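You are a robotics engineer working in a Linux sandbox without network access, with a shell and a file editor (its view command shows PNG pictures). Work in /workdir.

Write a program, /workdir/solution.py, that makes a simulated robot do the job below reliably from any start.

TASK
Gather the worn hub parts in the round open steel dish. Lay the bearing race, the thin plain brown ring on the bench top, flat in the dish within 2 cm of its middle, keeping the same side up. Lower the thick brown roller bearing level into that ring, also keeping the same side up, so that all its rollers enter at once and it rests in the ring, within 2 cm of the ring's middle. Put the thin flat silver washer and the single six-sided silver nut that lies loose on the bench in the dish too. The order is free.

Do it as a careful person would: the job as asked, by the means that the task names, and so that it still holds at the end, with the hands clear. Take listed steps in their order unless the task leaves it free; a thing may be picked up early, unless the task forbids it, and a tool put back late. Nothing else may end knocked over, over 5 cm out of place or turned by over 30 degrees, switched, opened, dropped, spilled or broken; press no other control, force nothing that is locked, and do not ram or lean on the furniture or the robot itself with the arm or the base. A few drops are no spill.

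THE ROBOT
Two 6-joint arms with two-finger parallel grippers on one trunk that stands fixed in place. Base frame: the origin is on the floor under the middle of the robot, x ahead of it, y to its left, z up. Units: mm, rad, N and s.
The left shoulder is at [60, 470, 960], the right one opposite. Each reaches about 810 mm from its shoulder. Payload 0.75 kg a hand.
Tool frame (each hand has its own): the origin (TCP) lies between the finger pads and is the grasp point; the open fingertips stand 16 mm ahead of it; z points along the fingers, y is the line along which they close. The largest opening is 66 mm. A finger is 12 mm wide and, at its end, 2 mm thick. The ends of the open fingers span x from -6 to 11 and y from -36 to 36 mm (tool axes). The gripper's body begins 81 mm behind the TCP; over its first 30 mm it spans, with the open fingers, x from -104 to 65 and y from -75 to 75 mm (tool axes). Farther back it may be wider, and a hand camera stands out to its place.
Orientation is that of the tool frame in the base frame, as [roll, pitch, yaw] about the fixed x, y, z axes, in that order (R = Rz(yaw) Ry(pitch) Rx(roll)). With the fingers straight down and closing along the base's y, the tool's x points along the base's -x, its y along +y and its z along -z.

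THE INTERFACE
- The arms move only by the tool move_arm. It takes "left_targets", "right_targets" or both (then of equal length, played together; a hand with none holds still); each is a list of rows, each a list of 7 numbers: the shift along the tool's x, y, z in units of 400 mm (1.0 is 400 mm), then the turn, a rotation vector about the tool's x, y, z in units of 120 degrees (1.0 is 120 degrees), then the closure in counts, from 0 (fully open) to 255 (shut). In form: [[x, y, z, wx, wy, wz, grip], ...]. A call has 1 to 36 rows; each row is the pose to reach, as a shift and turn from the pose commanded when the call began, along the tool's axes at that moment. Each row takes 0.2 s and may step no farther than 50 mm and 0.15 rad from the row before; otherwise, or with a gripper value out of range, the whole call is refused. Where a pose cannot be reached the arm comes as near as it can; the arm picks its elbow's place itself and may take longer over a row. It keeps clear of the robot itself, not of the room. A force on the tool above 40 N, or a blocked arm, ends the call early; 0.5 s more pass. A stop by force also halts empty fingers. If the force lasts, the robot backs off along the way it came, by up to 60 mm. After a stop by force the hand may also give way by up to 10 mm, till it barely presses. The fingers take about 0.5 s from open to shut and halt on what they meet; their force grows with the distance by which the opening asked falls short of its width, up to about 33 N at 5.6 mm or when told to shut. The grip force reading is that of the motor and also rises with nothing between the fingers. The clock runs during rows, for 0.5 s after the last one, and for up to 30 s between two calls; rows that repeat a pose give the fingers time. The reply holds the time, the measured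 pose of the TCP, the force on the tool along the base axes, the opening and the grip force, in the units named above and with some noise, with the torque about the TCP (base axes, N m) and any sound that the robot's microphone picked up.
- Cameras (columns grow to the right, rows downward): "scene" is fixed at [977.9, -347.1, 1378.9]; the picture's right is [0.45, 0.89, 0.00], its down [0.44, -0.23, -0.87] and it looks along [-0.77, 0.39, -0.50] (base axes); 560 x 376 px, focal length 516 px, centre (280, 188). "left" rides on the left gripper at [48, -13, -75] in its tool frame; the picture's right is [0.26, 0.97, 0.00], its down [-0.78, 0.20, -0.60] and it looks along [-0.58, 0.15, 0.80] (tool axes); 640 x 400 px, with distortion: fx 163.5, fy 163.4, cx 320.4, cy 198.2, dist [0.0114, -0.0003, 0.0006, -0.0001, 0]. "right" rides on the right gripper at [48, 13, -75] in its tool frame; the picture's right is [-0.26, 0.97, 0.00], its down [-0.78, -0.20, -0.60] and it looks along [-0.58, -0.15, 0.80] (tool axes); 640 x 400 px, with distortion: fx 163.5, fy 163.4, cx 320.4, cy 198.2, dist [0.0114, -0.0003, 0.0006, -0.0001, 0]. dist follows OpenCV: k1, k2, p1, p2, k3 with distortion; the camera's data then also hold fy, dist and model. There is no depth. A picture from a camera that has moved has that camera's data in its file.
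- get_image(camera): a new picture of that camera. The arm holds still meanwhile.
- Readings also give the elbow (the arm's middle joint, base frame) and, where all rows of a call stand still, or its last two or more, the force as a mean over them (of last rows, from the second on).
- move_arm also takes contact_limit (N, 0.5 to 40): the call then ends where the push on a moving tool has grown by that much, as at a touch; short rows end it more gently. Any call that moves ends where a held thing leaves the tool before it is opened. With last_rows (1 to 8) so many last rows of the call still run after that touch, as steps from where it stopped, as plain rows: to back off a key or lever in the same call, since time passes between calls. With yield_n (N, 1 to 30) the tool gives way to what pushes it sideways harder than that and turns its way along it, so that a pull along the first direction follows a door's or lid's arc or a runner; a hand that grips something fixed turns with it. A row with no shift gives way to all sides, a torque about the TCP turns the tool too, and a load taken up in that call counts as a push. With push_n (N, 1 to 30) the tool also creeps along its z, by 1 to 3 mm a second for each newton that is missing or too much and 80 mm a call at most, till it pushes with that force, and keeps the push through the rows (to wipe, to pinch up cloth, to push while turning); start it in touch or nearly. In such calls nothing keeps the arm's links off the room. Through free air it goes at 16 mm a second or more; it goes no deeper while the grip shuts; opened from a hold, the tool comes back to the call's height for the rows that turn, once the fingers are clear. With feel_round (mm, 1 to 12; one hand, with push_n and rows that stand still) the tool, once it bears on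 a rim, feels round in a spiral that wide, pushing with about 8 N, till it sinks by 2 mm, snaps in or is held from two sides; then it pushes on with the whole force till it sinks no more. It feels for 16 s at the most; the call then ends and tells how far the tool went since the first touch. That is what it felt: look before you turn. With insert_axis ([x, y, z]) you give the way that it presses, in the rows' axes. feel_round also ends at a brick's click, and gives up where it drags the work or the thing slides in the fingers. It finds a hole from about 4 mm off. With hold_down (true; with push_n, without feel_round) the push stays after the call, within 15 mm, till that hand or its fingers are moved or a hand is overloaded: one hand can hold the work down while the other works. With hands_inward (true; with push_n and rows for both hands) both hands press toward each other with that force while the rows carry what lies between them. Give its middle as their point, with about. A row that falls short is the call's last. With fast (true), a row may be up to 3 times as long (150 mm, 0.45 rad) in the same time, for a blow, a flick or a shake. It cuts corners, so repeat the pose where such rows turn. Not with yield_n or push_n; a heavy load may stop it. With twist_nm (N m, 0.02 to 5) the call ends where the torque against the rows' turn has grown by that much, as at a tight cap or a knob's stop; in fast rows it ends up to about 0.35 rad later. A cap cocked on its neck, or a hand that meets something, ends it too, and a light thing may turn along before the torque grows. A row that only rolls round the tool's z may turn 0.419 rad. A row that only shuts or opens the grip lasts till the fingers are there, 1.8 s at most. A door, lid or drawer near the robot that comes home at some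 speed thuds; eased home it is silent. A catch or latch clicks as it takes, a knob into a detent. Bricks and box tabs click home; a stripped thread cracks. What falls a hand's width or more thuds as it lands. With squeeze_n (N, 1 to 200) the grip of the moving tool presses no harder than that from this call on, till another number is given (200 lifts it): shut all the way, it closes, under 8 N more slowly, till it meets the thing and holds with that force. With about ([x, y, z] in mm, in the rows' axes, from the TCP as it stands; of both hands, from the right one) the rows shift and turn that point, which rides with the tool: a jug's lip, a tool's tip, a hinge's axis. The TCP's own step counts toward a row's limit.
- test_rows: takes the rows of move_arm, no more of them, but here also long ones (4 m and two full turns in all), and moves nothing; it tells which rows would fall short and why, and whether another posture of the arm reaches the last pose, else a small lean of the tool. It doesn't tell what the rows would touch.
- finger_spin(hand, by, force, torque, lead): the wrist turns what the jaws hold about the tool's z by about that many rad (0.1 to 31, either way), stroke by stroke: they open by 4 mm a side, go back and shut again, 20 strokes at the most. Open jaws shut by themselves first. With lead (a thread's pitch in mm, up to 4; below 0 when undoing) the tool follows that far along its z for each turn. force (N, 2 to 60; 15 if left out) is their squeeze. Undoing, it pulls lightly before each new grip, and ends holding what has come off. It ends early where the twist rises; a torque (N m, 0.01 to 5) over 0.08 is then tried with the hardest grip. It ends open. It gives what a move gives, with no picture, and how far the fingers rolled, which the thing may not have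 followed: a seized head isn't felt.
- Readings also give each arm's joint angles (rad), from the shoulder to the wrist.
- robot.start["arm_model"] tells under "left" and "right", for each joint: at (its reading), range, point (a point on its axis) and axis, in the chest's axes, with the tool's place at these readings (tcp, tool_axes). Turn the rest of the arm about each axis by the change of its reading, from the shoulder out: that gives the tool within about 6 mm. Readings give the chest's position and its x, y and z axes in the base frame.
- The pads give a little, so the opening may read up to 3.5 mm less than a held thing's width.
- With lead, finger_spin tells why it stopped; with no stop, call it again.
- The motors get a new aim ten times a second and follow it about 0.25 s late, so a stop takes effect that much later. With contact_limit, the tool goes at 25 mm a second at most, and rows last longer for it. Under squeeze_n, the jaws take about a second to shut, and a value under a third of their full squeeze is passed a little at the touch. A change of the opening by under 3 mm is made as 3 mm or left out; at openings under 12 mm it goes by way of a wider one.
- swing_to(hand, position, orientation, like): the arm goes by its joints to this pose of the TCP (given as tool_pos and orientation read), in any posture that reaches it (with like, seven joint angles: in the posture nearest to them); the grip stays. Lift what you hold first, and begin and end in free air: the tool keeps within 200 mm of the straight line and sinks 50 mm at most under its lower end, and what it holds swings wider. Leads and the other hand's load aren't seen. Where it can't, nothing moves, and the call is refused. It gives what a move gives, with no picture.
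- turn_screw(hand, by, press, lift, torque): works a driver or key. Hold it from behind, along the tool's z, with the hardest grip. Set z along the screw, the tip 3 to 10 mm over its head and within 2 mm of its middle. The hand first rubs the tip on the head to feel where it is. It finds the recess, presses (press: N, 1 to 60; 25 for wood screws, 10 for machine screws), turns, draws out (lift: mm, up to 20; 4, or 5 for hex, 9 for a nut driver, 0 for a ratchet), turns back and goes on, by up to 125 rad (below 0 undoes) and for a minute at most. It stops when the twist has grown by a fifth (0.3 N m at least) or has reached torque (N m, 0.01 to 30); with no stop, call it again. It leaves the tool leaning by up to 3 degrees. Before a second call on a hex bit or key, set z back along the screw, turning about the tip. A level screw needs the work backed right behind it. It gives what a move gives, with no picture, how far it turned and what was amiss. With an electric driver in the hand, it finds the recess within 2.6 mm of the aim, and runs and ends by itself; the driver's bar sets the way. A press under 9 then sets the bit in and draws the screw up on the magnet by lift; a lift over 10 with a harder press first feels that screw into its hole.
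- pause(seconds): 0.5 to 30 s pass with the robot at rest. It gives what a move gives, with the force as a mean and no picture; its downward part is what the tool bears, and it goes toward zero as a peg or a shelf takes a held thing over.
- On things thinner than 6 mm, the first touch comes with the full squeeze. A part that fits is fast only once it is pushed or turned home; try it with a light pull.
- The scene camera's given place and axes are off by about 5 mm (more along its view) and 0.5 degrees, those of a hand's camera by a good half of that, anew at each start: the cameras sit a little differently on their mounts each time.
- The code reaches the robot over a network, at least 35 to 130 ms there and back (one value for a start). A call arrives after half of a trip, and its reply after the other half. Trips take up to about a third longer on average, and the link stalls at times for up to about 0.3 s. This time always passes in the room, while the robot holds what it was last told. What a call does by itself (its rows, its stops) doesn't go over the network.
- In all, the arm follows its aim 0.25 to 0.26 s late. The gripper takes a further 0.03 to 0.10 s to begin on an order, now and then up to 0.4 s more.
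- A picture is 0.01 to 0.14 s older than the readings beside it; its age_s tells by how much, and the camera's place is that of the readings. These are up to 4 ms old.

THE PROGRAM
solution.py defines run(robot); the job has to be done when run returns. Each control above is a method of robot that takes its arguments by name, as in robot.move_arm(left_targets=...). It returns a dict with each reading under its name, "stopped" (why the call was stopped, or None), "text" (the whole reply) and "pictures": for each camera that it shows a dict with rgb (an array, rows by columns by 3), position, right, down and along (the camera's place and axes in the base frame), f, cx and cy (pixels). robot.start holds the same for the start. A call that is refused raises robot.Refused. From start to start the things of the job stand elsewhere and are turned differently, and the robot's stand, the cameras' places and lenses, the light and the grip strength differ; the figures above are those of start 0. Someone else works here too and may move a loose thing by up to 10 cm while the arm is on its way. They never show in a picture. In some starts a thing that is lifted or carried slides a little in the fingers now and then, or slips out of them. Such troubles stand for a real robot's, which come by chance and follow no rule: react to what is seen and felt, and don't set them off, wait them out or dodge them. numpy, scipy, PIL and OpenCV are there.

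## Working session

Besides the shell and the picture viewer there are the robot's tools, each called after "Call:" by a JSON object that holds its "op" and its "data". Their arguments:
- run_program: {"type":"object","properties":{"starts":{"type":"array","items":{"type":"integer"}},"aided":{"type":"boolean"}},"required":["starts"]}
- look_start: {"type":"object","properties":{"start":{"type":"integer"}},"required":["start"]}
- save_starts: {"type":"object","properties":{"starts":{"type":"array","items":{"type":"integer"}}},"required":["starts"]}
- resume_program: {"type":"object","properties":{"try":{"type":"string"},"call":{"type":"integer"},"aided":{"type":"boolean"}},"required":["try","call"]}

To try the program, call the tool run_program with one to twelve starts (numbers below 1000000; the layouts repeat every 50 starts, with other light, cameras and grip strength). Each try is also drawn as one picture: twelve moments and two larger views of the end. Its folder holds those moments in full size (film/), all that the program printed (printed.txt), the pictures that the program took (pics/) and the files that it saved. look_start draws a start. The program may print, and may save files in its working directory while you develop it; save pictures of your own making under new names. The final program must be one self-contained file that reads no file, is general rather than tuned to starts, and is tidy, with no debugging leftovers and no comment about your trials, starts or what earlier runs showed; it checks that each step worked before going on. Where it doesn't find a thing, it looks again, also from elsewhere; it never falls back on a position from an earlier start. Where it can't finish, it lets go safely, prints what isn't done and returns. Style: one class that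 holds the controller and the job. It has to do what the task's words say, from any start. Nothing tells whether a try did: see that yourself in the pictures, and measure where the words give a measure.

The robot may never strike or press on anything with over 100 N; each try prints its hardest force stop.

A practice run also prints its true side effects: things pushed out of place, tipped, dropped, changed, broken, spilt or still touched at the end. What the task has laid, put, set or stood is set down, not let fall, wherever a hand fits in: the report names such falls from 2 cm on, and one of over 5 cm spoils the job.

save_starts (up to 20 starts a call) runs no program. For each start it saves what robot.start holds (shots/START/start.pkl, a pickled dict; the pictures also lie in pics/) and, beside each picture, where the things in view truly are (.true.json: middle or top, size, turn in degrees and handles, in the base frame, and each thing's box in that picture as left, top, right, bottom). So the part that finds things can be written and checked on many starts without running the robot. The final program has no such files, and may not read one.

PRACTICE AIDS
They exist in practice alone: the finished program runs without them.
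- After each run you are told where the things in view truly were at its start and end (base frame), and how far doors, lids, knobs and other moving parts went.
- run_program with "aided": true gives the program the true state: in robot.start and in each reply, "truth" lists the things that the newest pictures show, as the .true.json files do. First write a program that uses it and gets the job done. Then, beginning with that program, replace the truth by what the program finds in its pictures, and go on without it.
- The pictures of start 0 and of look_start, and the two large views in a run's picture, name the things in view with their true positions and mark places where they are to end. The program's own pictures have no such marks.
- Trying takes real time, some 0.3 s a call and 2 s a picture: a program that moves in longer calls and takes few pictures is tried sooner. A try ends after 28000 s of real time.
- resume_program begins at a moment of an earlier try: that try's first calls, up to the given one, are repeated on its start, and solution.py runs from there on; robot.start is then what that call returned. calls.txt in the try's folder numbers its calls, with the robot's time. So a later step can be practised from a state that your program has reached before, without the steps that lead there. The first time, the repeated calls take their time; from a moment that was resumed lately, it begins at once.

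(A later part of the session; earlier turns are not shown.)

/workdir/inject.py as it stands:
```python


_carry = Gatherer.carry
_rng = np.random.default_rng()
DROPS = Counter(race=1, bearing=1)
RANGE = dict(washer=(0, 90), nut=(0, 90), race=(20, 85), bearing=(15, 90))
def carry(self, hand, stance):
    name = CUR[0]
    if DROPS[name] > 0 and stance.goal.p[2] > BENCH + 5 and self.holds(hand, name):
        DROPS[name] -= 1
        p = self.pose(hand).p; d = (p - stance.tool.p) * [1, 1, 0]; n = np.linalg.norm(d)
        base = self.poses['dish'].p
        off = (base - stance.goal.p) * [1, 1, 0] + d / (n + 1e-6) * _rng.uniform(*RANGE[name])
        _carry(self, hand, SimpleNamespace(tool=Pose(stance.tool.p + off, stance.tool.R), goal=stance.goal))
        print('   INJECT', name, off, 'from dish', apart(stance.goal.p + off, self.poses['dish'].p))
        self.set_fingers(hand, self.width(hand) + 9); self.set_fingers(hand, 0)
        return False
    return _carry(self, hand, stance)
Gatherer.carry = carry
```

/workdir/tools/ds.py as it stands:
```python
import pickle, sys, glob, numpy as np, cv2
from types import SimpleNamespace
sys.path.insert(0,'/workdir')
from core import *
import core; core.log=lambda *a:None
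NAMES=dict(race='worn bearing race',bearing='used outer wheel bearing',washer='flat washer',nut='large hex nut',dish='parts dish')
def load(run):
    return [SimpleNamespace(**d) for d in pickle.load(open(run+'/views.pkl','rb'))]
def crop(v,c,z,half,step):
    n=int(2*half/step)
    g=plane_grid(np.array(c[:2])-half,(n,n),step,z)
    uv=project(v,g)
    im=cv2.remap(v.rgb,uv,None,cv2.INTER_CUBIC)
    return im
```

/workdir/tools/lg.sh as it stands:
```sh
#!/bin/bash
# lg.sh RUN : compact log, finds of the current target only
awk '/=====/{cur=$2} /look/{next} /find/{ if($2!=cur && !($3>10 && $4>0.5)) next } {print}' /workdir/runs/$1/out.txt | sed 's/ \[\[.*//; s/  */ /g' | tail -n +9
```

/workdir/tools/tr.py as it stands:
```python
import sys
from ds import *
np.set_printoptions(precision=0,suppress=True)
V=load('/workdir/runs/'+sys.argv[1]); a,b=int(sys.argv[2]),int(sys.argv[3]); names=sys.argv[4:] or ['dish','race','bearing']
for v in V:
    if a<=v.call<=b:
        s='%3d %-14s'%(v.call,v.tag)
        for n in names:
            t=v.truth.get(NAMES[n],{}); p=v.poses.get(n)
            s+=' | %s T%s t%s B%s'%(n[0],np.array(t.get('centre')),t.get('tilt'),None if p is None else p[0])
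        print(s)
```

```bash
cd /workdir && tools/lg.sh 031_start160 | cut -c1-190 | head -48; python3 tools/tr.py 031_start160 0 70 washer dish 2>&1 | cut -c1-150 | head -40
```

```text
 find dish [225. 450.] 0.95 [504.4 -67.2 900. ] 0.00
 find race [225. 450.] 0.97 [452. 64.1 900. ] 0.00
 find bearing [225. 450.] 0.86 [ 459. -215.2 900. ] 0.00
 find washer [225. 450.] 1.19 [332.8 -22.9 900. ] 0.00
 find nut [225. 450.] 1.19 [ 371.3 -147.8 900. ] 0.00
 ===== washer 1 False
 plan washer 6.09 ('right', array([6., 6.]), '0.2 5.8')
 16 t38 r to [ 332.1 -24. 1020.7] err [ 2.5 -0. -1.6] [ 0.1 0.2 -0.2] el 0.94 F [-12 -19 -8] w 65.9 0.1
 find washer 7 1.21 [333. -22.9 900. ] 0.00
 18 t42 r to [335.5 -18.7 944.3] err [0.4 0.8 1.6] [0.1 0. 0.2] el 1.13 F [2 2 7] w 65.9 0.0
 find washer 7 1.21 [333. -22.9 900. ] 0.00
 21 t46 r to [335.5 -18.8 920.3] err [-0.3 0.2 0.1] [-0.1 -0. 0.2] el 1.19 F [2 2 6] w 40.1 0.0
 22 t47 r to [335.5 -18.8 912.3] err [0.5 0.6 5.3] [ 0.2 -0.2 -0.1] el 1.20 F [ 4 9 17] w 39.9 0.0
 closed 24.10 27.90 [3.3 0. 1.7]
 STOP 24 move_arm stopped in row 5 (right hand): the held thing left the tool; the commanded pose is now the measured one
 24 t51 r to [342.2 -20.7 977.3] err [ 0.8 2.9 -2.5] [-0.1 0.1 -0. ] el 1.03 F [ 6 11 6] w 0.0 22.1
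 26 t55 r to [ 339. -24.4 1050.6] err [ 0.1 0.4 -1.8] [-0.1 0.2 -0.2] el 0.78 F [-14 -22 -11] w 31.0 0.0
 28 t59 r to [ 326.3 -61. 1040. ] err [ 0.1 -0.4 -4.2] [-0.5 0.3 -0.1] el 1.21 F [12 18 6] w 65.9 0.0
 30 t63 r to [ 311.6 -51.9 1040. ] err [ 0.1 -0.3 -0.3] [-0. 0.1 0.1] el 1.22 F [ -8 -16 -6] w 65.9 0.0
 find washer 140 1.21 [340.7 -15.9 900. ] 0.00
 find washer 140 0.30 [465.3 -80.8 914. ] 0.00
 HUNT washer [340.7 -15.9 900. ] 0 TRUE [340.0, -19.0, 901.0] 0 [900.0, 902.0]
 ===== washer 2 False
 plan washer 6.10 ('right', array([6., 6.]), '0.2 5.9')
 32 t67 r to [ 339.9 -17.1 1020.7] err [ 0.1 -0.3 0.3] [-0. 0.2 -0.1] el 0.85 F [-14 -21 -10] w 65.9 0.0
 find washer 7 1.20 [340.7 -15.9 900. ] 0.00
 34 t71 r to [343.2 -11.7 944.3] err [-0.3 -0.1 -1.8] [-0.2 -0. 0.2] el 1.07 F [2 2 6] w 65.9 0.1
 find washer 7 1.21 [340.7 -15.9 900. ] 0.00
 37 t75 r to [343.3 -11.7 920.3] err [-0.8 0.7 -1.4] [-0.3 0. 0.3] el 1.12 F [1 3 5] w 40.1 0.1
 38 t76 r to [343.3 -11.7 912.3] err [-0.3 0.5 5.7] [ 0.3 -0.2 -0.1] el 1.14 F [ 6 10 17] w 39.9 0.1
 SOUND 39 heard thud, thud
 closed 0.00 22.00 [ 2.5 -0.3 1.7]
 41 t83 r to [ 341.8 -17.9 1027.6] err [-0.2 1.4 -0.8] [0.1 0.2 0.3] el 0.84 F [-13 -20 -10] w 40.1 0.1
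 43 t88 r to [ 324.2 -59.2 1040. ] err [-1.5 0.5 -2.8] [-0.2 0. 0. ] el 1.22 F [12 18 6] w 65.9 0.2
 45 t92 r to [ 309.4 -50.1 1040. ] err [ 0.4 -0.2 1.7] [ 0. -0.1 -0. ] el 1.21 F [ -7 -16 -8] w 65.9 0.1
 find washer 140 0.36 [351.1 -18.3 900. ] 0.00
 find washer 140 0.32 [461.6 -80.8 914. ] 0.00
 find washer 140 0.37 [425.1 31.4 905.9] 30.43
 find washer 140 0.32 [461.6 -80.8 914. ] 0.00
 47 t96 r to [ 470.9 -115.8 1040. ] err [ 1.3 -1.6 -0.1] [-0.1 -0.3 -0.1] el 1.02 F [-17 -11 -8] w 65.9 0.0
 49 t100 r to [ 452.5 -95.5 1040. ] err [-1.7 1.6 0.1] [-0. -0. 0.3] el 1.02 F [-14 -16 -9] w 65.9 0.0
 51 t105 r to [ 330. -400. 1100.] err [-2.4 0.8 1.5] [-0.3 -0.1 0. ] el 1.78 F [12 3 6] w 65.9 0.0
 52 t109 l to [ 432.1 -9.6 1040. ] err [-0.9 -0.1 -0.6] [-0. 0.5 0.1] el 0.78 F [-16 25 -12] w 65.9 0.3
 54 t113 l to [ 461.1 14.5 1040. ] err [ 0.9 -0.5 -0.2] [-0. 0. 0.] el 0.77 F [-22 20 -11] w 65.9 0.1
 find washer 140 0.36 [520.9 3.1 900. ] 0.00
 find washer 140 0.24 [454.7 -74.7 914. ] 0.00
 find washer 140 0.36 [520.9 3.1 900. ] 0.00
 find washer 140 0.24 [454.7 -74.7 914. ] 0.00
  1 survey         | w T[332. -26. 901.] t0 BNone | d T[503. -70. 921.] t0 BNone
  3 survey         | w T[332. -26. 901.] t0 BNone | d T[503. -70. 921.] t0 BNone
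  5 survey         | w T[332. -26. 901.] t0 BNone | d T[503. -70. 921.] t0 BNone
  7 survey         | w T[332. -26. 901.] t0 BNone | d T[503. -70. 921.] t0 BNone
 10 survey         | w T[332. -26. 901.] t0 BNone | d T[503. -70. 921.] t0 BNone
 12 survey         | w T[332. -26. 901.] t0 BNone | d T[503. -70. 921.] t0 BNone
 14 survey         | w T[332. -26. 901.] t0 BNone | d T[503. -70. 921.] t0 BNone
 17 pick washer    | w T[332. -26. 901.] t0 B[333. -23. 900.] | d T[503. -70. 921.] t0 B[504. -67. 900.]
 19 pick washer    | w T[332. -26. 901.] t0 B[333. -23. 900.] | d T[503. -70. 921.] t0 B[504. -67. 900.]
 29 hunt washer    | w T[340. -19. 901.] t0 BNone | d T[503. -70. 921.] t0 B[504. -67. 900.]
 31 hunt washer    | w T[340. -19. 901.] t0 BNone | d T[503. -70. 921.] t0 B[504. -67. 900.]
 33 pick washer    | w T[340. -19. 901.] t0 B[341. -16. 900.] | d T[503. -70. 921.] t0 B[504. -67. 900.]
 35 pick washer    | w T[340. -19. 901.] t0 B[341. -16. 900.] | d T[503. -70. 921.] t0 B[504. -67. 900.]
 44 hunt washer    | w T[  94. -458.    1.] t0 BNone | d T[503. -70. 921.] t0 B[504. -67. 900.]
 46 hunt washer    | w T[  94. -458.    1.] t0 BNone | d T[503. -70. 921.] t0 B[504. -67. 900.]
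 48 hunt washer    | w T[  94. -458.    1.] t0 BNone | d T[503. -70. 921.] t0 B[504. -67. 900.]
 50 hunt washer    | w T[  94. -458.    1.] t0 BNone | d T[503. -70. 921.] t0 B[504. -67. 900.]
 53 hunt washer    | w T[  94. -458.    1.] t0 BNone | d T[503. -70. 921.] t0 B[504. -67. 900.]
 55 hunt washer    | w T[  94. -458.    1.] t0 BNone | d T[503. -70. 921.] t0 B[504. -67. 900.]
 57 hunt washer    | w T[  94. -458.    1.] t0 BNone | d T[503. -70. 921.] t0 B[505. -67. 900.]
 59 hunt washer    | w T[  94. -458.    1.] t0 BNone | d T[503. -70. 921.] t0 B[505. -67. 900.]
 61 hunt washer    | w T[  94. -458.    1.] t0 BNone | d T[503. -70. 921.] t0 B[505. -66. 900.]
 63 hunt washer    | w T[  94. -458.    1.] t0 BNone | d T[503. -70. 921.] t0 B[505. -66. 900.]
 66 hunt washer    | w T[  94. -458.    1.] t0 BNone | d T[503. -70. 921.] t0 B[505. -66. 900.]
 68 hunt washer    | w T[  94. -458.    1.] t0 BNone | d T[503. -70. 921.] t0 B[505. -66. 900.]
 70 hunt washer    | w T[  94. -458.    1.] t0 BNone | d T[503. -70. 921.] t0 B[505. -66. 900.]
```

```bash
cd /workdir && wc -l core.py devlog.py inject.py solution.py && sed -n 1,420p core.py
```

```text
  1226 core.py
    78 devlog.py
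    19 inject.py
  1323 solution.py
  2646 total
"""Gather the bearing race, the roller bearing, the washer and the nut in the steel dish."""
from collections import Counter, namedtuple
from types import SimpleNamespace

import cv2
import numpy as np
from scipy.ndimage import map_coordinates
from scipy.optimize import minimize
from scipy.spatial.transform import Rotation

HANDS = ("right", "left")
SIDE = {"right": -1, "left": 1}
UP = np.array([0.0, 0.0, 1.0])
BENCH = 900.0
MAP_CORNER, MAP_SHAPE = np.array([200.0, -600.0]), (520, 1200)

# Arm: the joints that move, and by how much each trails its aim (rad) when it turns up or down.
JOINTS = [0, 1, 3, 4, 5, 6]
LAGS = 1e-3 * np.array([[-2.5, -1.0, -8.5, -2.0, -2.5, -3.0], [2.5, 10.0, 9.5, 3.0, 4.5, 2.0]])
LAGS_PER_MM_OF_REACH = 1e-5 * np.array([[0, 2.1, 1.5, 0, 0, 0], [0, 7.1, 1.1, 0, 0, 0]])
OPEN = 66.0

# Outline of a finger as (x, distance out from its pad, z) in the tool frame.
TIP_HEEL, TIP_LENGTH = np.array([8.0, 0.0, 15.5]), 9.5
FINGER_EDGES = (((15.5, 17.4, -20.0), (8.7, 4.4, 12.0), 14),
                ((5.6, 0.0, 15.5), (0.4, 0.0, 15.5), 8),
                ((-3.1, 0.4, 11.0), (-17.6, 4.4, -30.0), 14))
FINGER_HULL = np.array([[8, 0, 15.5], [-1.5, 0, 15.5], [8, 3, 15.5], [-1.5, 3, 15.5],
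                        [20, 25, -41], [25, 26, -58], [25, 26, -66], [24, 5, -60],
                        [-22, 7, -63], [-22, 25, -63]], float)

# Each thing's size and its round edges as (radius, height, +1 if more silvery outside, slant of
# the face beside it). For the parts also the grip: the openings before and after it, the widths
# that show a hold, the heights of fingertips and contact, and where the middle lies sideways.
THINGS = {
    "dish": SimpleNamespace(
        radius=75.5, height=42.0, hollow=(58.5, 72.0),
        edges=((63.2, 13.5, -1, -1.2), (74.8, 41.8, -1, 0))),
    "race": SimpleNamespace(
        radius=32.7, foot=32.7, height=14.0, hollow=(26.9, 31.0),
        edges=((32.0, 13.6, 0.5, 0), (26.9, 0.3, -1, -1.2), (32.6, 0.0, 1, 1.57)),
        opening=24.0, release=13.0, held=(1.0, 13.0), tips=4.0, contact=10.0, sides=(-30.0, 30.0)),
    "bearing": SimpleNamespace(
        radius=28.5, foot=24.0, height=17.0, hollow=(0, 0),
        edges=((15.4, 16.4, 1, 0), (22.6, 16.9, -1, 0), (28.4, 14.9, 0, 0)),
        opening=OPEN, release=OPEN, held=(48.0, 60.0), tips=11.5, contact=14.5, sides=(0.0,)),
    "washer": SimpleNamespace(
        radius=13.1, foot=13.1, height=2.0, hollow=(0, 0), edges=((13.1, 2.0, -1, 0), (8.6, 2.0, 1, 0)),
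        opening=40.0, release=31.0, held=(19.0, 29.0), tips=0.0, contact=1.3, sides=(0.0,)),
    "nut": SimpleNamespace(
        radius=11.0, foot=10.0, height=11.0, hollow=(0, 0), edges=((5.5, 11.0, 1, 0), (9.7, 10.7, -1, 0)),
        opening=38.0, release=27.0, held=(7.0, 24.0), tips=2.5, contact=7.0, sides=(0.0,)),
}
ORDER, SMALL = ("washer", "nut", "race", "bearing"), ("washer", "nut")
FLOOR, FLOOR_RADIUS, SEAT, CARRY = BENCH + 14, 63.0, 3.5, BENCH + 61
WORK_MIDDLE, WORK_REACH = np.array([450.0, -70.0]), np.array([225.0, 450.0])
LEANS = np.radians([6, 13, 20, 27, 33, 39, 45, 50, 55])
SKEWS = np.radians([0, -20, 20, -40, 40, -65, 65, -90, 90])
LEVEL = np.eye(3)
FAINT, CLEAR, SURE = 0.33, 0.52, 0.66
TOO_TIGHT = 60.0

Pose = namedtuple("Pose", "p R")


def turn(vector):
    return Rotation.from_rotvec(vector).as_matrix()


def turn_of(matrix):
    return Rotation.from_matrix(matrix).as_rotvec()


def cross_matrices(vectors):
    return np.cross(np.eye(3), vectors[:, None, :])


def leaning(heading, lean):
    """Tool axes with the fingers leaning from straight down toward a heading, closing level."""
    ahead = np.array([np.cos(heading), np.sin(heading), 0.0])
    z = ahead * np.sin(lean) - UP * np.cos(lean)
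    y = np.cross(UP, ahead)
    return np.column_stack([np.cross(y, z), y, z])


def on_finger(points, side, width):
    return (np.asarray(points, float) + [0, width / 2, 0]) * [1, side, 1]


def plane_grid(corner, shape, step, z):
    x, y = np.meshgrid(*(c + step * np.arange(n) for c, n in zip(corner, shape)), indexing="ij")
    return np.dstack([x, y, np.full_like(x, z)]).astype(np.float32)


def pixels(view, local):
    """Pixel of each point given in the camera's own axes."""
    depth = np.maximum(local[..., 2], 1e-3)
    x, y = np.clip(local[..., 0] / depth, -9, 9), np.clip(local[..., 1] / depth, -9, 9)
    k1, k2, p1, p2, k3 = view.dist
    r2 = np.minimum(x * x + y * y, 8)
    gain = 1 + r2 * (k1 + r2 * (k2 + r2 * k3))
    u = x * gain + 2 * p1 * x * y + p2 * (r2 + 2 * x * x)
    v = y * gain + p1 * (r2 + 2 * y * y) + 2 * p2 * x * y
    return np.stack([u * view.fx + view.cx, v * view.fy + view.cy], -1)


def project(view, points):
    return pixels(view, (points - view.p.astype(points.dtype)) @ view.R.astype(points.dtype))


def fineness(uv):
    """Picture pixels per grid step along the coarser direction."""
    a, b = np.gradient(uv, axis=0), np.gradient(uv, axis=1)
    area = np.abs(a[..., 0] * b[..., 1] - a[..., 1] * b[..., 0])
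    return area / (np.sqrt((a * a + b * b).sum(2)) + 1e-6)


def masked_blur(image, weight, sigma):
    return (cv2.GaussianBlur(image * weight, (0, 0), sigma)
            / (cv2.GaussianBlur(weight, (0, 0), sigma) + 1e-4))


def flatten(view):
    """Store the view's picture of the bench grain as seen from above, 1 mm a pixel."""
    uv = project(view, plane_grid(MAP_CORNER, MAP_SHAPE, 1.0, BENCH))
    fine = fineness(uv)
    valid = (cv2.remap(view.mask, uv, None, cv2.INTER_NEAREST) > 0) & (fine > 0.2)
    weight = valid.astype(np.float32)
    grey = np.log(view.rgb.mean(2, dtype=np.float32) + 12)
    if valid.any() and np.median(fine[valid]) > 1:
        grey = cv2.GaussianBlur(grey, (0, 0), 0.8)
    top = cv2.remap(grey, uv, None, cv2.INTER_CUBIC)
    grain = (masked_blur(top, weight, 0.9) - masked_blur(top, weight, 4)) * weight
    view.grain = grain / np.sqrt(cv2.GaussianBlur(grain ** 2, (0, 0), 4) + 0.015 ** 2)
    view.valid = valid.astype(np.uint8)
    view.detail = (np.minimum(fine, 1) * weight)[::8, ::8]
    view.flat_pose = view.p.copy(), view.R.copy()


def clutter_map(views):
    """A map of the bench that marks the red and blue trays, whose sockets pass for small parts."""
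    grid, marks = plane_grid(MAP_CORNER, MAP_SHAPE, 1.0, BENCH), np.zeros(MAP_SHAPE, np.uint8)
    for view in views:
        red, green, blue = cv2.split(cv2.remap(view.rgb, project(view, grid), None, cv2.INTER_LINEAR))
        marks |= view.valid & (np.maximum(red, blue) > 2.0 * green + 20)
    marks = cv2.morphologyEx(marks, cv2.MORPH_CLOSE, np.ones((45, 45), np.uint8))
    return cv2.dilate(cv2.erode(marks, np.ones((9, 9), np.uint8)), np.ones((25, 25), np.uint8))


def peak_offset(around):
    """Sub-pixel offset of the summit in a 3 x 3 block, or None where it is no clear summit."""
    n = around.astype(float)
    mixed = (n[2, 2] + n[0, 0] - n[0, 2] - n[2, 0]) / 4
    bend = -np.array([[n[2, 1] + n[0, 1] - 2 * n[1, 1], mixed],
                      [mixed, n[1, 2] + n[1, 0] - 2 * n[1, 1]]])
    if np.linalg.det(bend) < 1e-7:
        return None
    offset = np.linalg.solve(bend, [(n[2, 1] - n[0, 1]) / 2, (n[1, 2] - n[1, 0]) / 2])
    return offset if np.abs(offset).max() <= 1 else None


def link_views(view, other, coarse):
    """Sight lines of two views that meet at the same spots of the bench, or None."""
    half, reach, step, least, slack = (16, 36, 16, 0.3, 3.0) if coarse else (11, 4, 11, 0.45, 1.2)
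    box = np.ones((2 * half + 1, 2 * half + 1), np.uint8)
    usable = cv2.erode(view.valid, box, borderValue=0)
    usable &= other.valid if coarse else cv2.erode(other.valid, box, borderValue=0)
    padded, span, pairs = np.pad(other.grain, reach), half + 2 * reach + 1, []
    for i, j in np.argwhere(usable[::step, ::step]) * step:
        patch = view.grain[i - half:i + half + 1, j - half:j + half + 1]
        score = cv2.matchTemplate(padded[i - half:i + span, j - half:j + span], patch,
                                  cv2.TM_CCOEFF_NORMED)
        _, best, _, (c, r) = cv2.minMaxLoc(score)
        if best > least and 0 < min(r, c) and max(r, c) < 2 * reach:
            offset = peak_offset(score[r - 1:r + 2, c - 1:c + 2])
            if offset is not None:
                pairs.append([i, j, i + r - reach + offset[0], j + c - reach + offset[1]])
    if len(pairs) < 10:
        return None
    pairs = np.array(pairs)
    _, agree = cv2.findHomography(pairs[:, :2], pairs[:, 2:], cv2.RANSAC, slack, maxIters=3000)
    if agree is None or agree.sum() < 10:
        return None
    ends = []
    for v, cells in zip((view, other), np.hsplit(pairs[agree[:, 0] > 0], 2)):
        spots = np.column_stack([MAP_CORNER + cells, np.full(len(cells), BENCH)])
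        rays = (spots - v.flat_pose[0]) @ v.flat_pose[1]
        ends.append((v, rays / np.linalg.norm(rays, axis=1, keepdims=True)))
    return sorted(ends, key=lambda end: (end[0].p[2] - BENCH) / end[0].fx)


def link_terms(link):
    """Misses of a link's sight lines, their weights and their slopes by both views' poses."""
    (a, rays_a), (b, rays_b) = link
    down = rays_a @ a.R.T
    length = (BENCH - a.p[2]) / down[:, 2]
    toward = a.p + down * length[:, None] - b.p
    distance = np.linalg.norm(toward, axis=1)
    toward /= distance[:, None]
    seen = rays_b @ b.R.T
    along_bench = np.eye(3) - down[:, :, None] / down[:, 2, None, None] * UP
    across = (np.eye(3) - toward[:, :, None] * toward[:, None, :]) / distance[:, None, None]
    swing = -length[:, None, None] * along_bench @ cross_matrices(down)
    slopes = ((a, across @ np.concatenate([along_bench, swing], 2)),
              (b, np.concatenate([-across, cross_matrices(seen)], 2)))
    miss = toward - seen
    noise = np.maximum(0.35 / b.fx, 0.25 / distance) ** 2
    excess = (miss ** 2).sum(1) / noise
    return miss, 1 / noise / (1 + excess / max(1.0, 3 * np.median(excess))), slopes


def adjust(views, links, rounds=6):
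    """Shift and turn the views so that all links agree, as near to their readings as may be."""
    slot = {id(v): slice(6 * k, 6 * k + 6) for k, v in enumerate(views)}
    same_camera = np.array([[a.camera == b.camera for b in views] for a in views])
    shared = np.concatenate([v.shared_doubt for v in views])
    own = np.concatenate([v.own_doubt for v in views])
    trust = np.linalg.inv(np.kron(same_camera, np.eye(6)) * np.outer(shared, shared)
                          + np.diag(own ** 2))
    for _ in range(rounds):
        off = np.concatenate([np.r_[v.p - v.guess[0], turn_of(v.R @ v.guess[1].T)] for v in views])
        normal, pull = trust.copy(), trust @ off
        for link in links:
            miss, weight, slopes = link_terms(link)
            slopes = [(slot[id(v)], slope) for v, slope in slopes if id(v) in slot]
            for row, slope in slopes:
                weighted = (slope * weight[:, None, None]).reshape(-1, 6).T
                pull[row] += weighted @ miss.ravel()
                for column, other in slopes:
                    normal[row, column] += weighted @ other.reshape(-1, 6)
        for v, step in zip(views, -np.linalg.solve(normal, pull).reshape(-1, 6)):
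            v.p, v.R = v.p + step[:3], turn(step[3:]) @ v.R


def fit_mount(views, place, axes):
    """Where the camera sits in the tool frame, from the open fingers' outline in its pictures."""
    grey = np.mean([np.sqrt(v.rgb.mean(2)) for v in views], 0)
    grey = cv2.GaussianBlur(grey, (0, 0), 0.7)
    points, onward, sides = [], [], []
    for side in (-1, 1):
        for first, last, count in FINGER_EDGES:
            edge = on_finger(np.linspace(first, last, count), side, views[0].width)
            points.append(edge)
            onward.append(edge + 0.01 * (edge[-1] - edge[0]))
            sides += [side] * count
    points, onward = np.vstack(points), np.vstack(onward)

    def contrast(shifts, gap):
        at = place + np.atleast_2d(shifts)[:, None]
        uv = pixels(views[0], (points - at) @ axes)
        along = pixels(views[0], (onward - at) @ axes) - uv
        out = along[..., ::-1] * [-1, 1] * np.array(sides)[:, None]
        out *= gap / np.linalg.norm(out, axis=-1, keepdims=True)
        outside, inside = (map_coordinates(grey, (uv + o).T[::-1], order=1) for o in (out, -out))
        return np.clip(outside - inside, -1, 4).mean(0)

    steps = np.arange(-10, 10.1, 1.0)
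    shifts = np.stack(np.meshgrid(steps, steps, steps), -1).reshape(-1, 3)
    shift = shifts[contrast(shifts, 2.0).argmax()]
    simplex = shift + np.vstack([np.zeros(3), 0.7 * np.eye(3)])
    return place + minimize(lambda s: -contrast(s, 0.8)[0], shift, method="Nelder-Mead",
                            options={"initial_simplex": simplex, "xatol": 0.03}).x


def edge_field(rgb):
    """For each pixel: the direction of its edge (as a doubled angle) and the way to more silver."""
    red, green, blue = cv2.split(np.log(rgb.astype(np.float32) + 12))
    tones = np.dstack([(red + green + blue) / 3, 1.5 * (blue - red), 0.9 * (red + blue - 2 * green)])
    tones = cv2.GaussianBlur(tones, (0, 0), 0.6)
    slope = (cv2.Sobel(tones, -1, 1, 0) + 1j * cv2.Sobel(tones, -1, 0, 1)) / 8
    energy = (np.abs(slope) ** 2).sum(2)
    scale = (energy + cv2.GaussianBlur(energy, (0, 0), 2)) / 2 + 0.008 ** 2
    fields = (slope ** 2).sum(2) / scale, slope[..., :2].sum(2) / np.sqrt(scale)
    return np.dstack(fields).astype(np.complex64).view(np.float32)


def edge_score(thing, views, feet, tilt, count):
    """How well the thing's round edges fit with its foot at each place, and how much is in sight."""
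    radii, heights, signs, slants = np.array(thing.edges, np.float32).T[..., None]
    around = np.linspace(0, 2 * np.pi, count, endpoint=False)
    outline, faces = (np.dstack([r * np.cos(around), r * np.sin(around), z + 0 * around]) @ tilt.T
                      for r, z in ((radii, heights), (np.sin(slants), np.cos(slants))))
    evidence, seen = np.zeros((2, len(feet)))
    on_wood = 0.4 * (feet[:, 2, None, None] < BENCH + 5).astype(np.float32)
    for view in views:
        local = ((feet - view.p) @ view.R).astype(np.float32)
        inside = np.flatnonzero(np.abs(pixels(view, local) / [view.cx, view.cy] - 1).max(1) < 1.3)
        for first in range(0, len(inside), 2000):
            some = inside[first:first + 2000]
            points = local[some, None, None] + (outline @ view.R).astype(np.float32)
            uv = pixels(view, points).reshape(len(some), -1, 2)
            spots = uv.view(np.complex64).reshape(points.shape[:3])
            outward = 1j * (np.roll(spots, -1, 2) - np.roll(spots, 1, 2))
            length = np.abs(outward) + 1e-6
            field = cv2.remap(view.field, uv, None, cv2.INTER_LINEAR).view(np.complex64)
            lines, silver = np.moveaxis(field, 2, 0).reshape(2, *spots.shape)
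            weight = np.minimum(length * count / (4 * np.pi * radii), 1)
            weight *= cv2.remap(view.mask, uv, None, cv2.INTER_NEAREST).reshape(spots.shape) > 0
            weight *= np.einsum("neki,eki->nek", points, (faces @ view.R).astype(np.float32)) < 0
            undo = np.conj(outward) / length
            bent = undo ** 2
            bent -= (bent * weight).sum((1, 2), keepdims=True) / (weight.sum((1, 2), keepdims=True) + 1e-6)
            agree = (lines * bent + on_wood[some] * signs * silver * undo).real
            evidence[some] += (agree * weight).mean((1, 2))
            seen[some] += (np.abs(bent) ** 2 * weight).mean((1, 2))
    return evidence / (seen + 0.2) / (1 + 0.7 * on_wood[:, 0, 0]), seen


def ranked_poses(thing, views, options):
    """The best seen pose of each option (a tilt, its feet and their penalties), the best first."""
    finds = []
    for tilt, feet, penalty in options:
        if len(feet):
            scores = edge_score(thing, views, feet, tilt, 16 if thing.radius < 20 else 24)[0] - penalty
            finds.append((scores.max(), Pose(feet[scores.argmax()], tilt)))
    return [pose for _, pose in sorted(finds, key=lambda found: -found[0])]


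def refine(thing, views, pose, loose):
    """Shift a pose sideways, and where loose also raise and tilt it, to its best score."""
    def varied(step):
        step = np.r_[step, 0, 0, 0][:5]
        R = turn(np.r_[step[3:], 0] / thing.radius) @ pose.R
        return Pose(pose.p + step[:3] + (pose.R - R)[:, 2] * thing.height, R)

    def cost(step):
        p, R = varied(step)
        return 0.001 * step @ step - edge_score(thing, views, p[None], R, 48)[0][0]

    simplex = np.eye(6, 5, -1) if loose else np.eye(3, 2, -1)
    result = minimize(cost, simplex[0], method="Nelder-Mead",
                      options={"initial_simplex": simplex, "xatol": 0.05, "fatol": 1e-3})
    return -result.fun, varied(result.x)


def slope_of(pose):
    return np.degrees(np.arccos(np.clip(pose.R[2, 2], -1, 1)))


def apart(a, b):
    return np.linalg.norm((a - b)[..., :2], axis=-1)


def circle(count):
    angles = np.linspace(0, 2 * np.pi, count, endpoint=False)
    return np.column_stack([np.cos(angles), np.sin(angles), 0 * angles])


def outline(view, thing, pose, heights, margin):
    """A picture-sized mask of what the thing covers between these heights."""
    rims = np.vstack([circle(24) * (thing.radius + margin) + UP * z for z in heights])
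    corners = project(view, pose.p + rims @ pose.R.T).round().astype(np.int32)
    return cv2.fillConvexPoly(np.zeros_like(view.mask), cv2.convexHull(corners), 255)


def hand_points(hand, inner, outer):
    """Points on the fingers, sweeping between two openings, and on the rail and the camera."""
    back = np.arange(0, 78, 3.0)
    points = [np.column_stack([x, side * y, 15.5 - back])
              for x in (8 + 0.21 * back, np.maximum(-1.5 - 0.35 * back, -23))
              for y in (inner / 2 + 0.1 * back, outer / 2 + np.minimum(3 + 0.4 * back, 26))
              for side in (-1, 1)]
    body = [(x, y, -81) for x in (24, -24) for y in range(-75, 76, 5)]
    body += [(x, -SIDE[hand] * y, z) for x, z in ((42, -80), (49, -75), (56, -69), (61, -75), (65, -82))
             for y in range(1, 27, 5)]
    return np.vstack(points + [body])


def clearance(points, poses):
    """Least distance from a set of points, or from each of many sets, to the things at these poses."""
    least = np.full(points.shape[:-2], 99.0)
    for name, (p, R) in poses.items():
        thing, local = THINGS[name], (points - p) @ R
        r, z = np.hypot(local[..., 0], local[..., 1]), local[..., 2]
        hollow = np.interp(z, (0, thing.height), thing.hollow)
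        beside = np.maximum(np.maximum(r - thing.radius, hollow - r), 0)
        least = np.minimum(least, np.hypot(beside, np.maximum(z - thing.height, 0)).min(-1))
    return least


def propped(thing, feet, poses):
    """Tilts at which a thing could rest on the others, each with the places where it could."""
    for name in set(poses) - {"dish"}:
        below, off = THINGS[name], apart(feet, poses[name].p)
        on_top = feet[(below.hollow[0] / 2 <= off) & (off < below.radius)]
        yield LEVEL, on_top * [1, 1, 0] + UP * (poses[name].p[2] + below.height)
    slopes = np.radians((15, 30) if thing.radius < 20 else (7, 14, 21, 29, 38, 49, 61, 75))
    feet = feet[clearance(feet[:, None], poses) < thing.radius + 4]
    for slope in slopes:
        for hinge in circle(int(6 + 18 * slope)):
            tilt, raised = turn(hinge * slope), feet + UP * thing.foot * np.sin(slope)
            underside = circle(16) * thing.radius @ tilt.T
            yield tilt, raised[clearance(raised[:, None] + underside[underside[:, 2] > 0], poses) < 3]


def places_in_dish(name, middle, others):
    """Free places for a part and their costs: the race near the middle, small parts out of its way."""
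    size = THINGS[name].radius
    if name == "race":
        rings = [(radius, 0, (radius / 7) ** 2) for radius in (1, 5, 8, 10)]
    else:
        rings = [(FLOOR_RADIUS - 4 - size - inset, lift, 0.3 * inset + 0.8 * lift)
                 for inset in (0, 3, 6) for lift in (0, 6, 12)]
    places = np.vstack([middle + radius * circle(24) + UP * lift for radius, lift, _ in rings])
    gaps = np.full(len(places), 10.0)
    for other, p in others.items():
        gaps = np.minimum(gaps, apart(places, p) - THINGS[other].radius - size)
    costs = np.repeat([cost for _, _, cost in rings], 24) + ((10 - gaps) / 3.5) ** 2
    if name in SMALL and "race" not in others:
        costs += [2 * places_in_dish("race", middle, {**others, name: p})[1].min(initial=12)
                  for p in places]
    return places[gaps > 0], costs[gaps > 0]


def grip_on(thing, lean, side):
    """The tool's pose in the frame of a rightly gripped part, whose origin is its foot."""
    rise, tip = thing.contact - thing.tips, TIP_LENGTH
    back = -rise * np.tan(lean + 0.21)
    front = min(rise / np.tan(lean),
                tip * np.cos(lean) - (rise - tip * np.sin(lean)) * np.tan(lean - 0.34))
```

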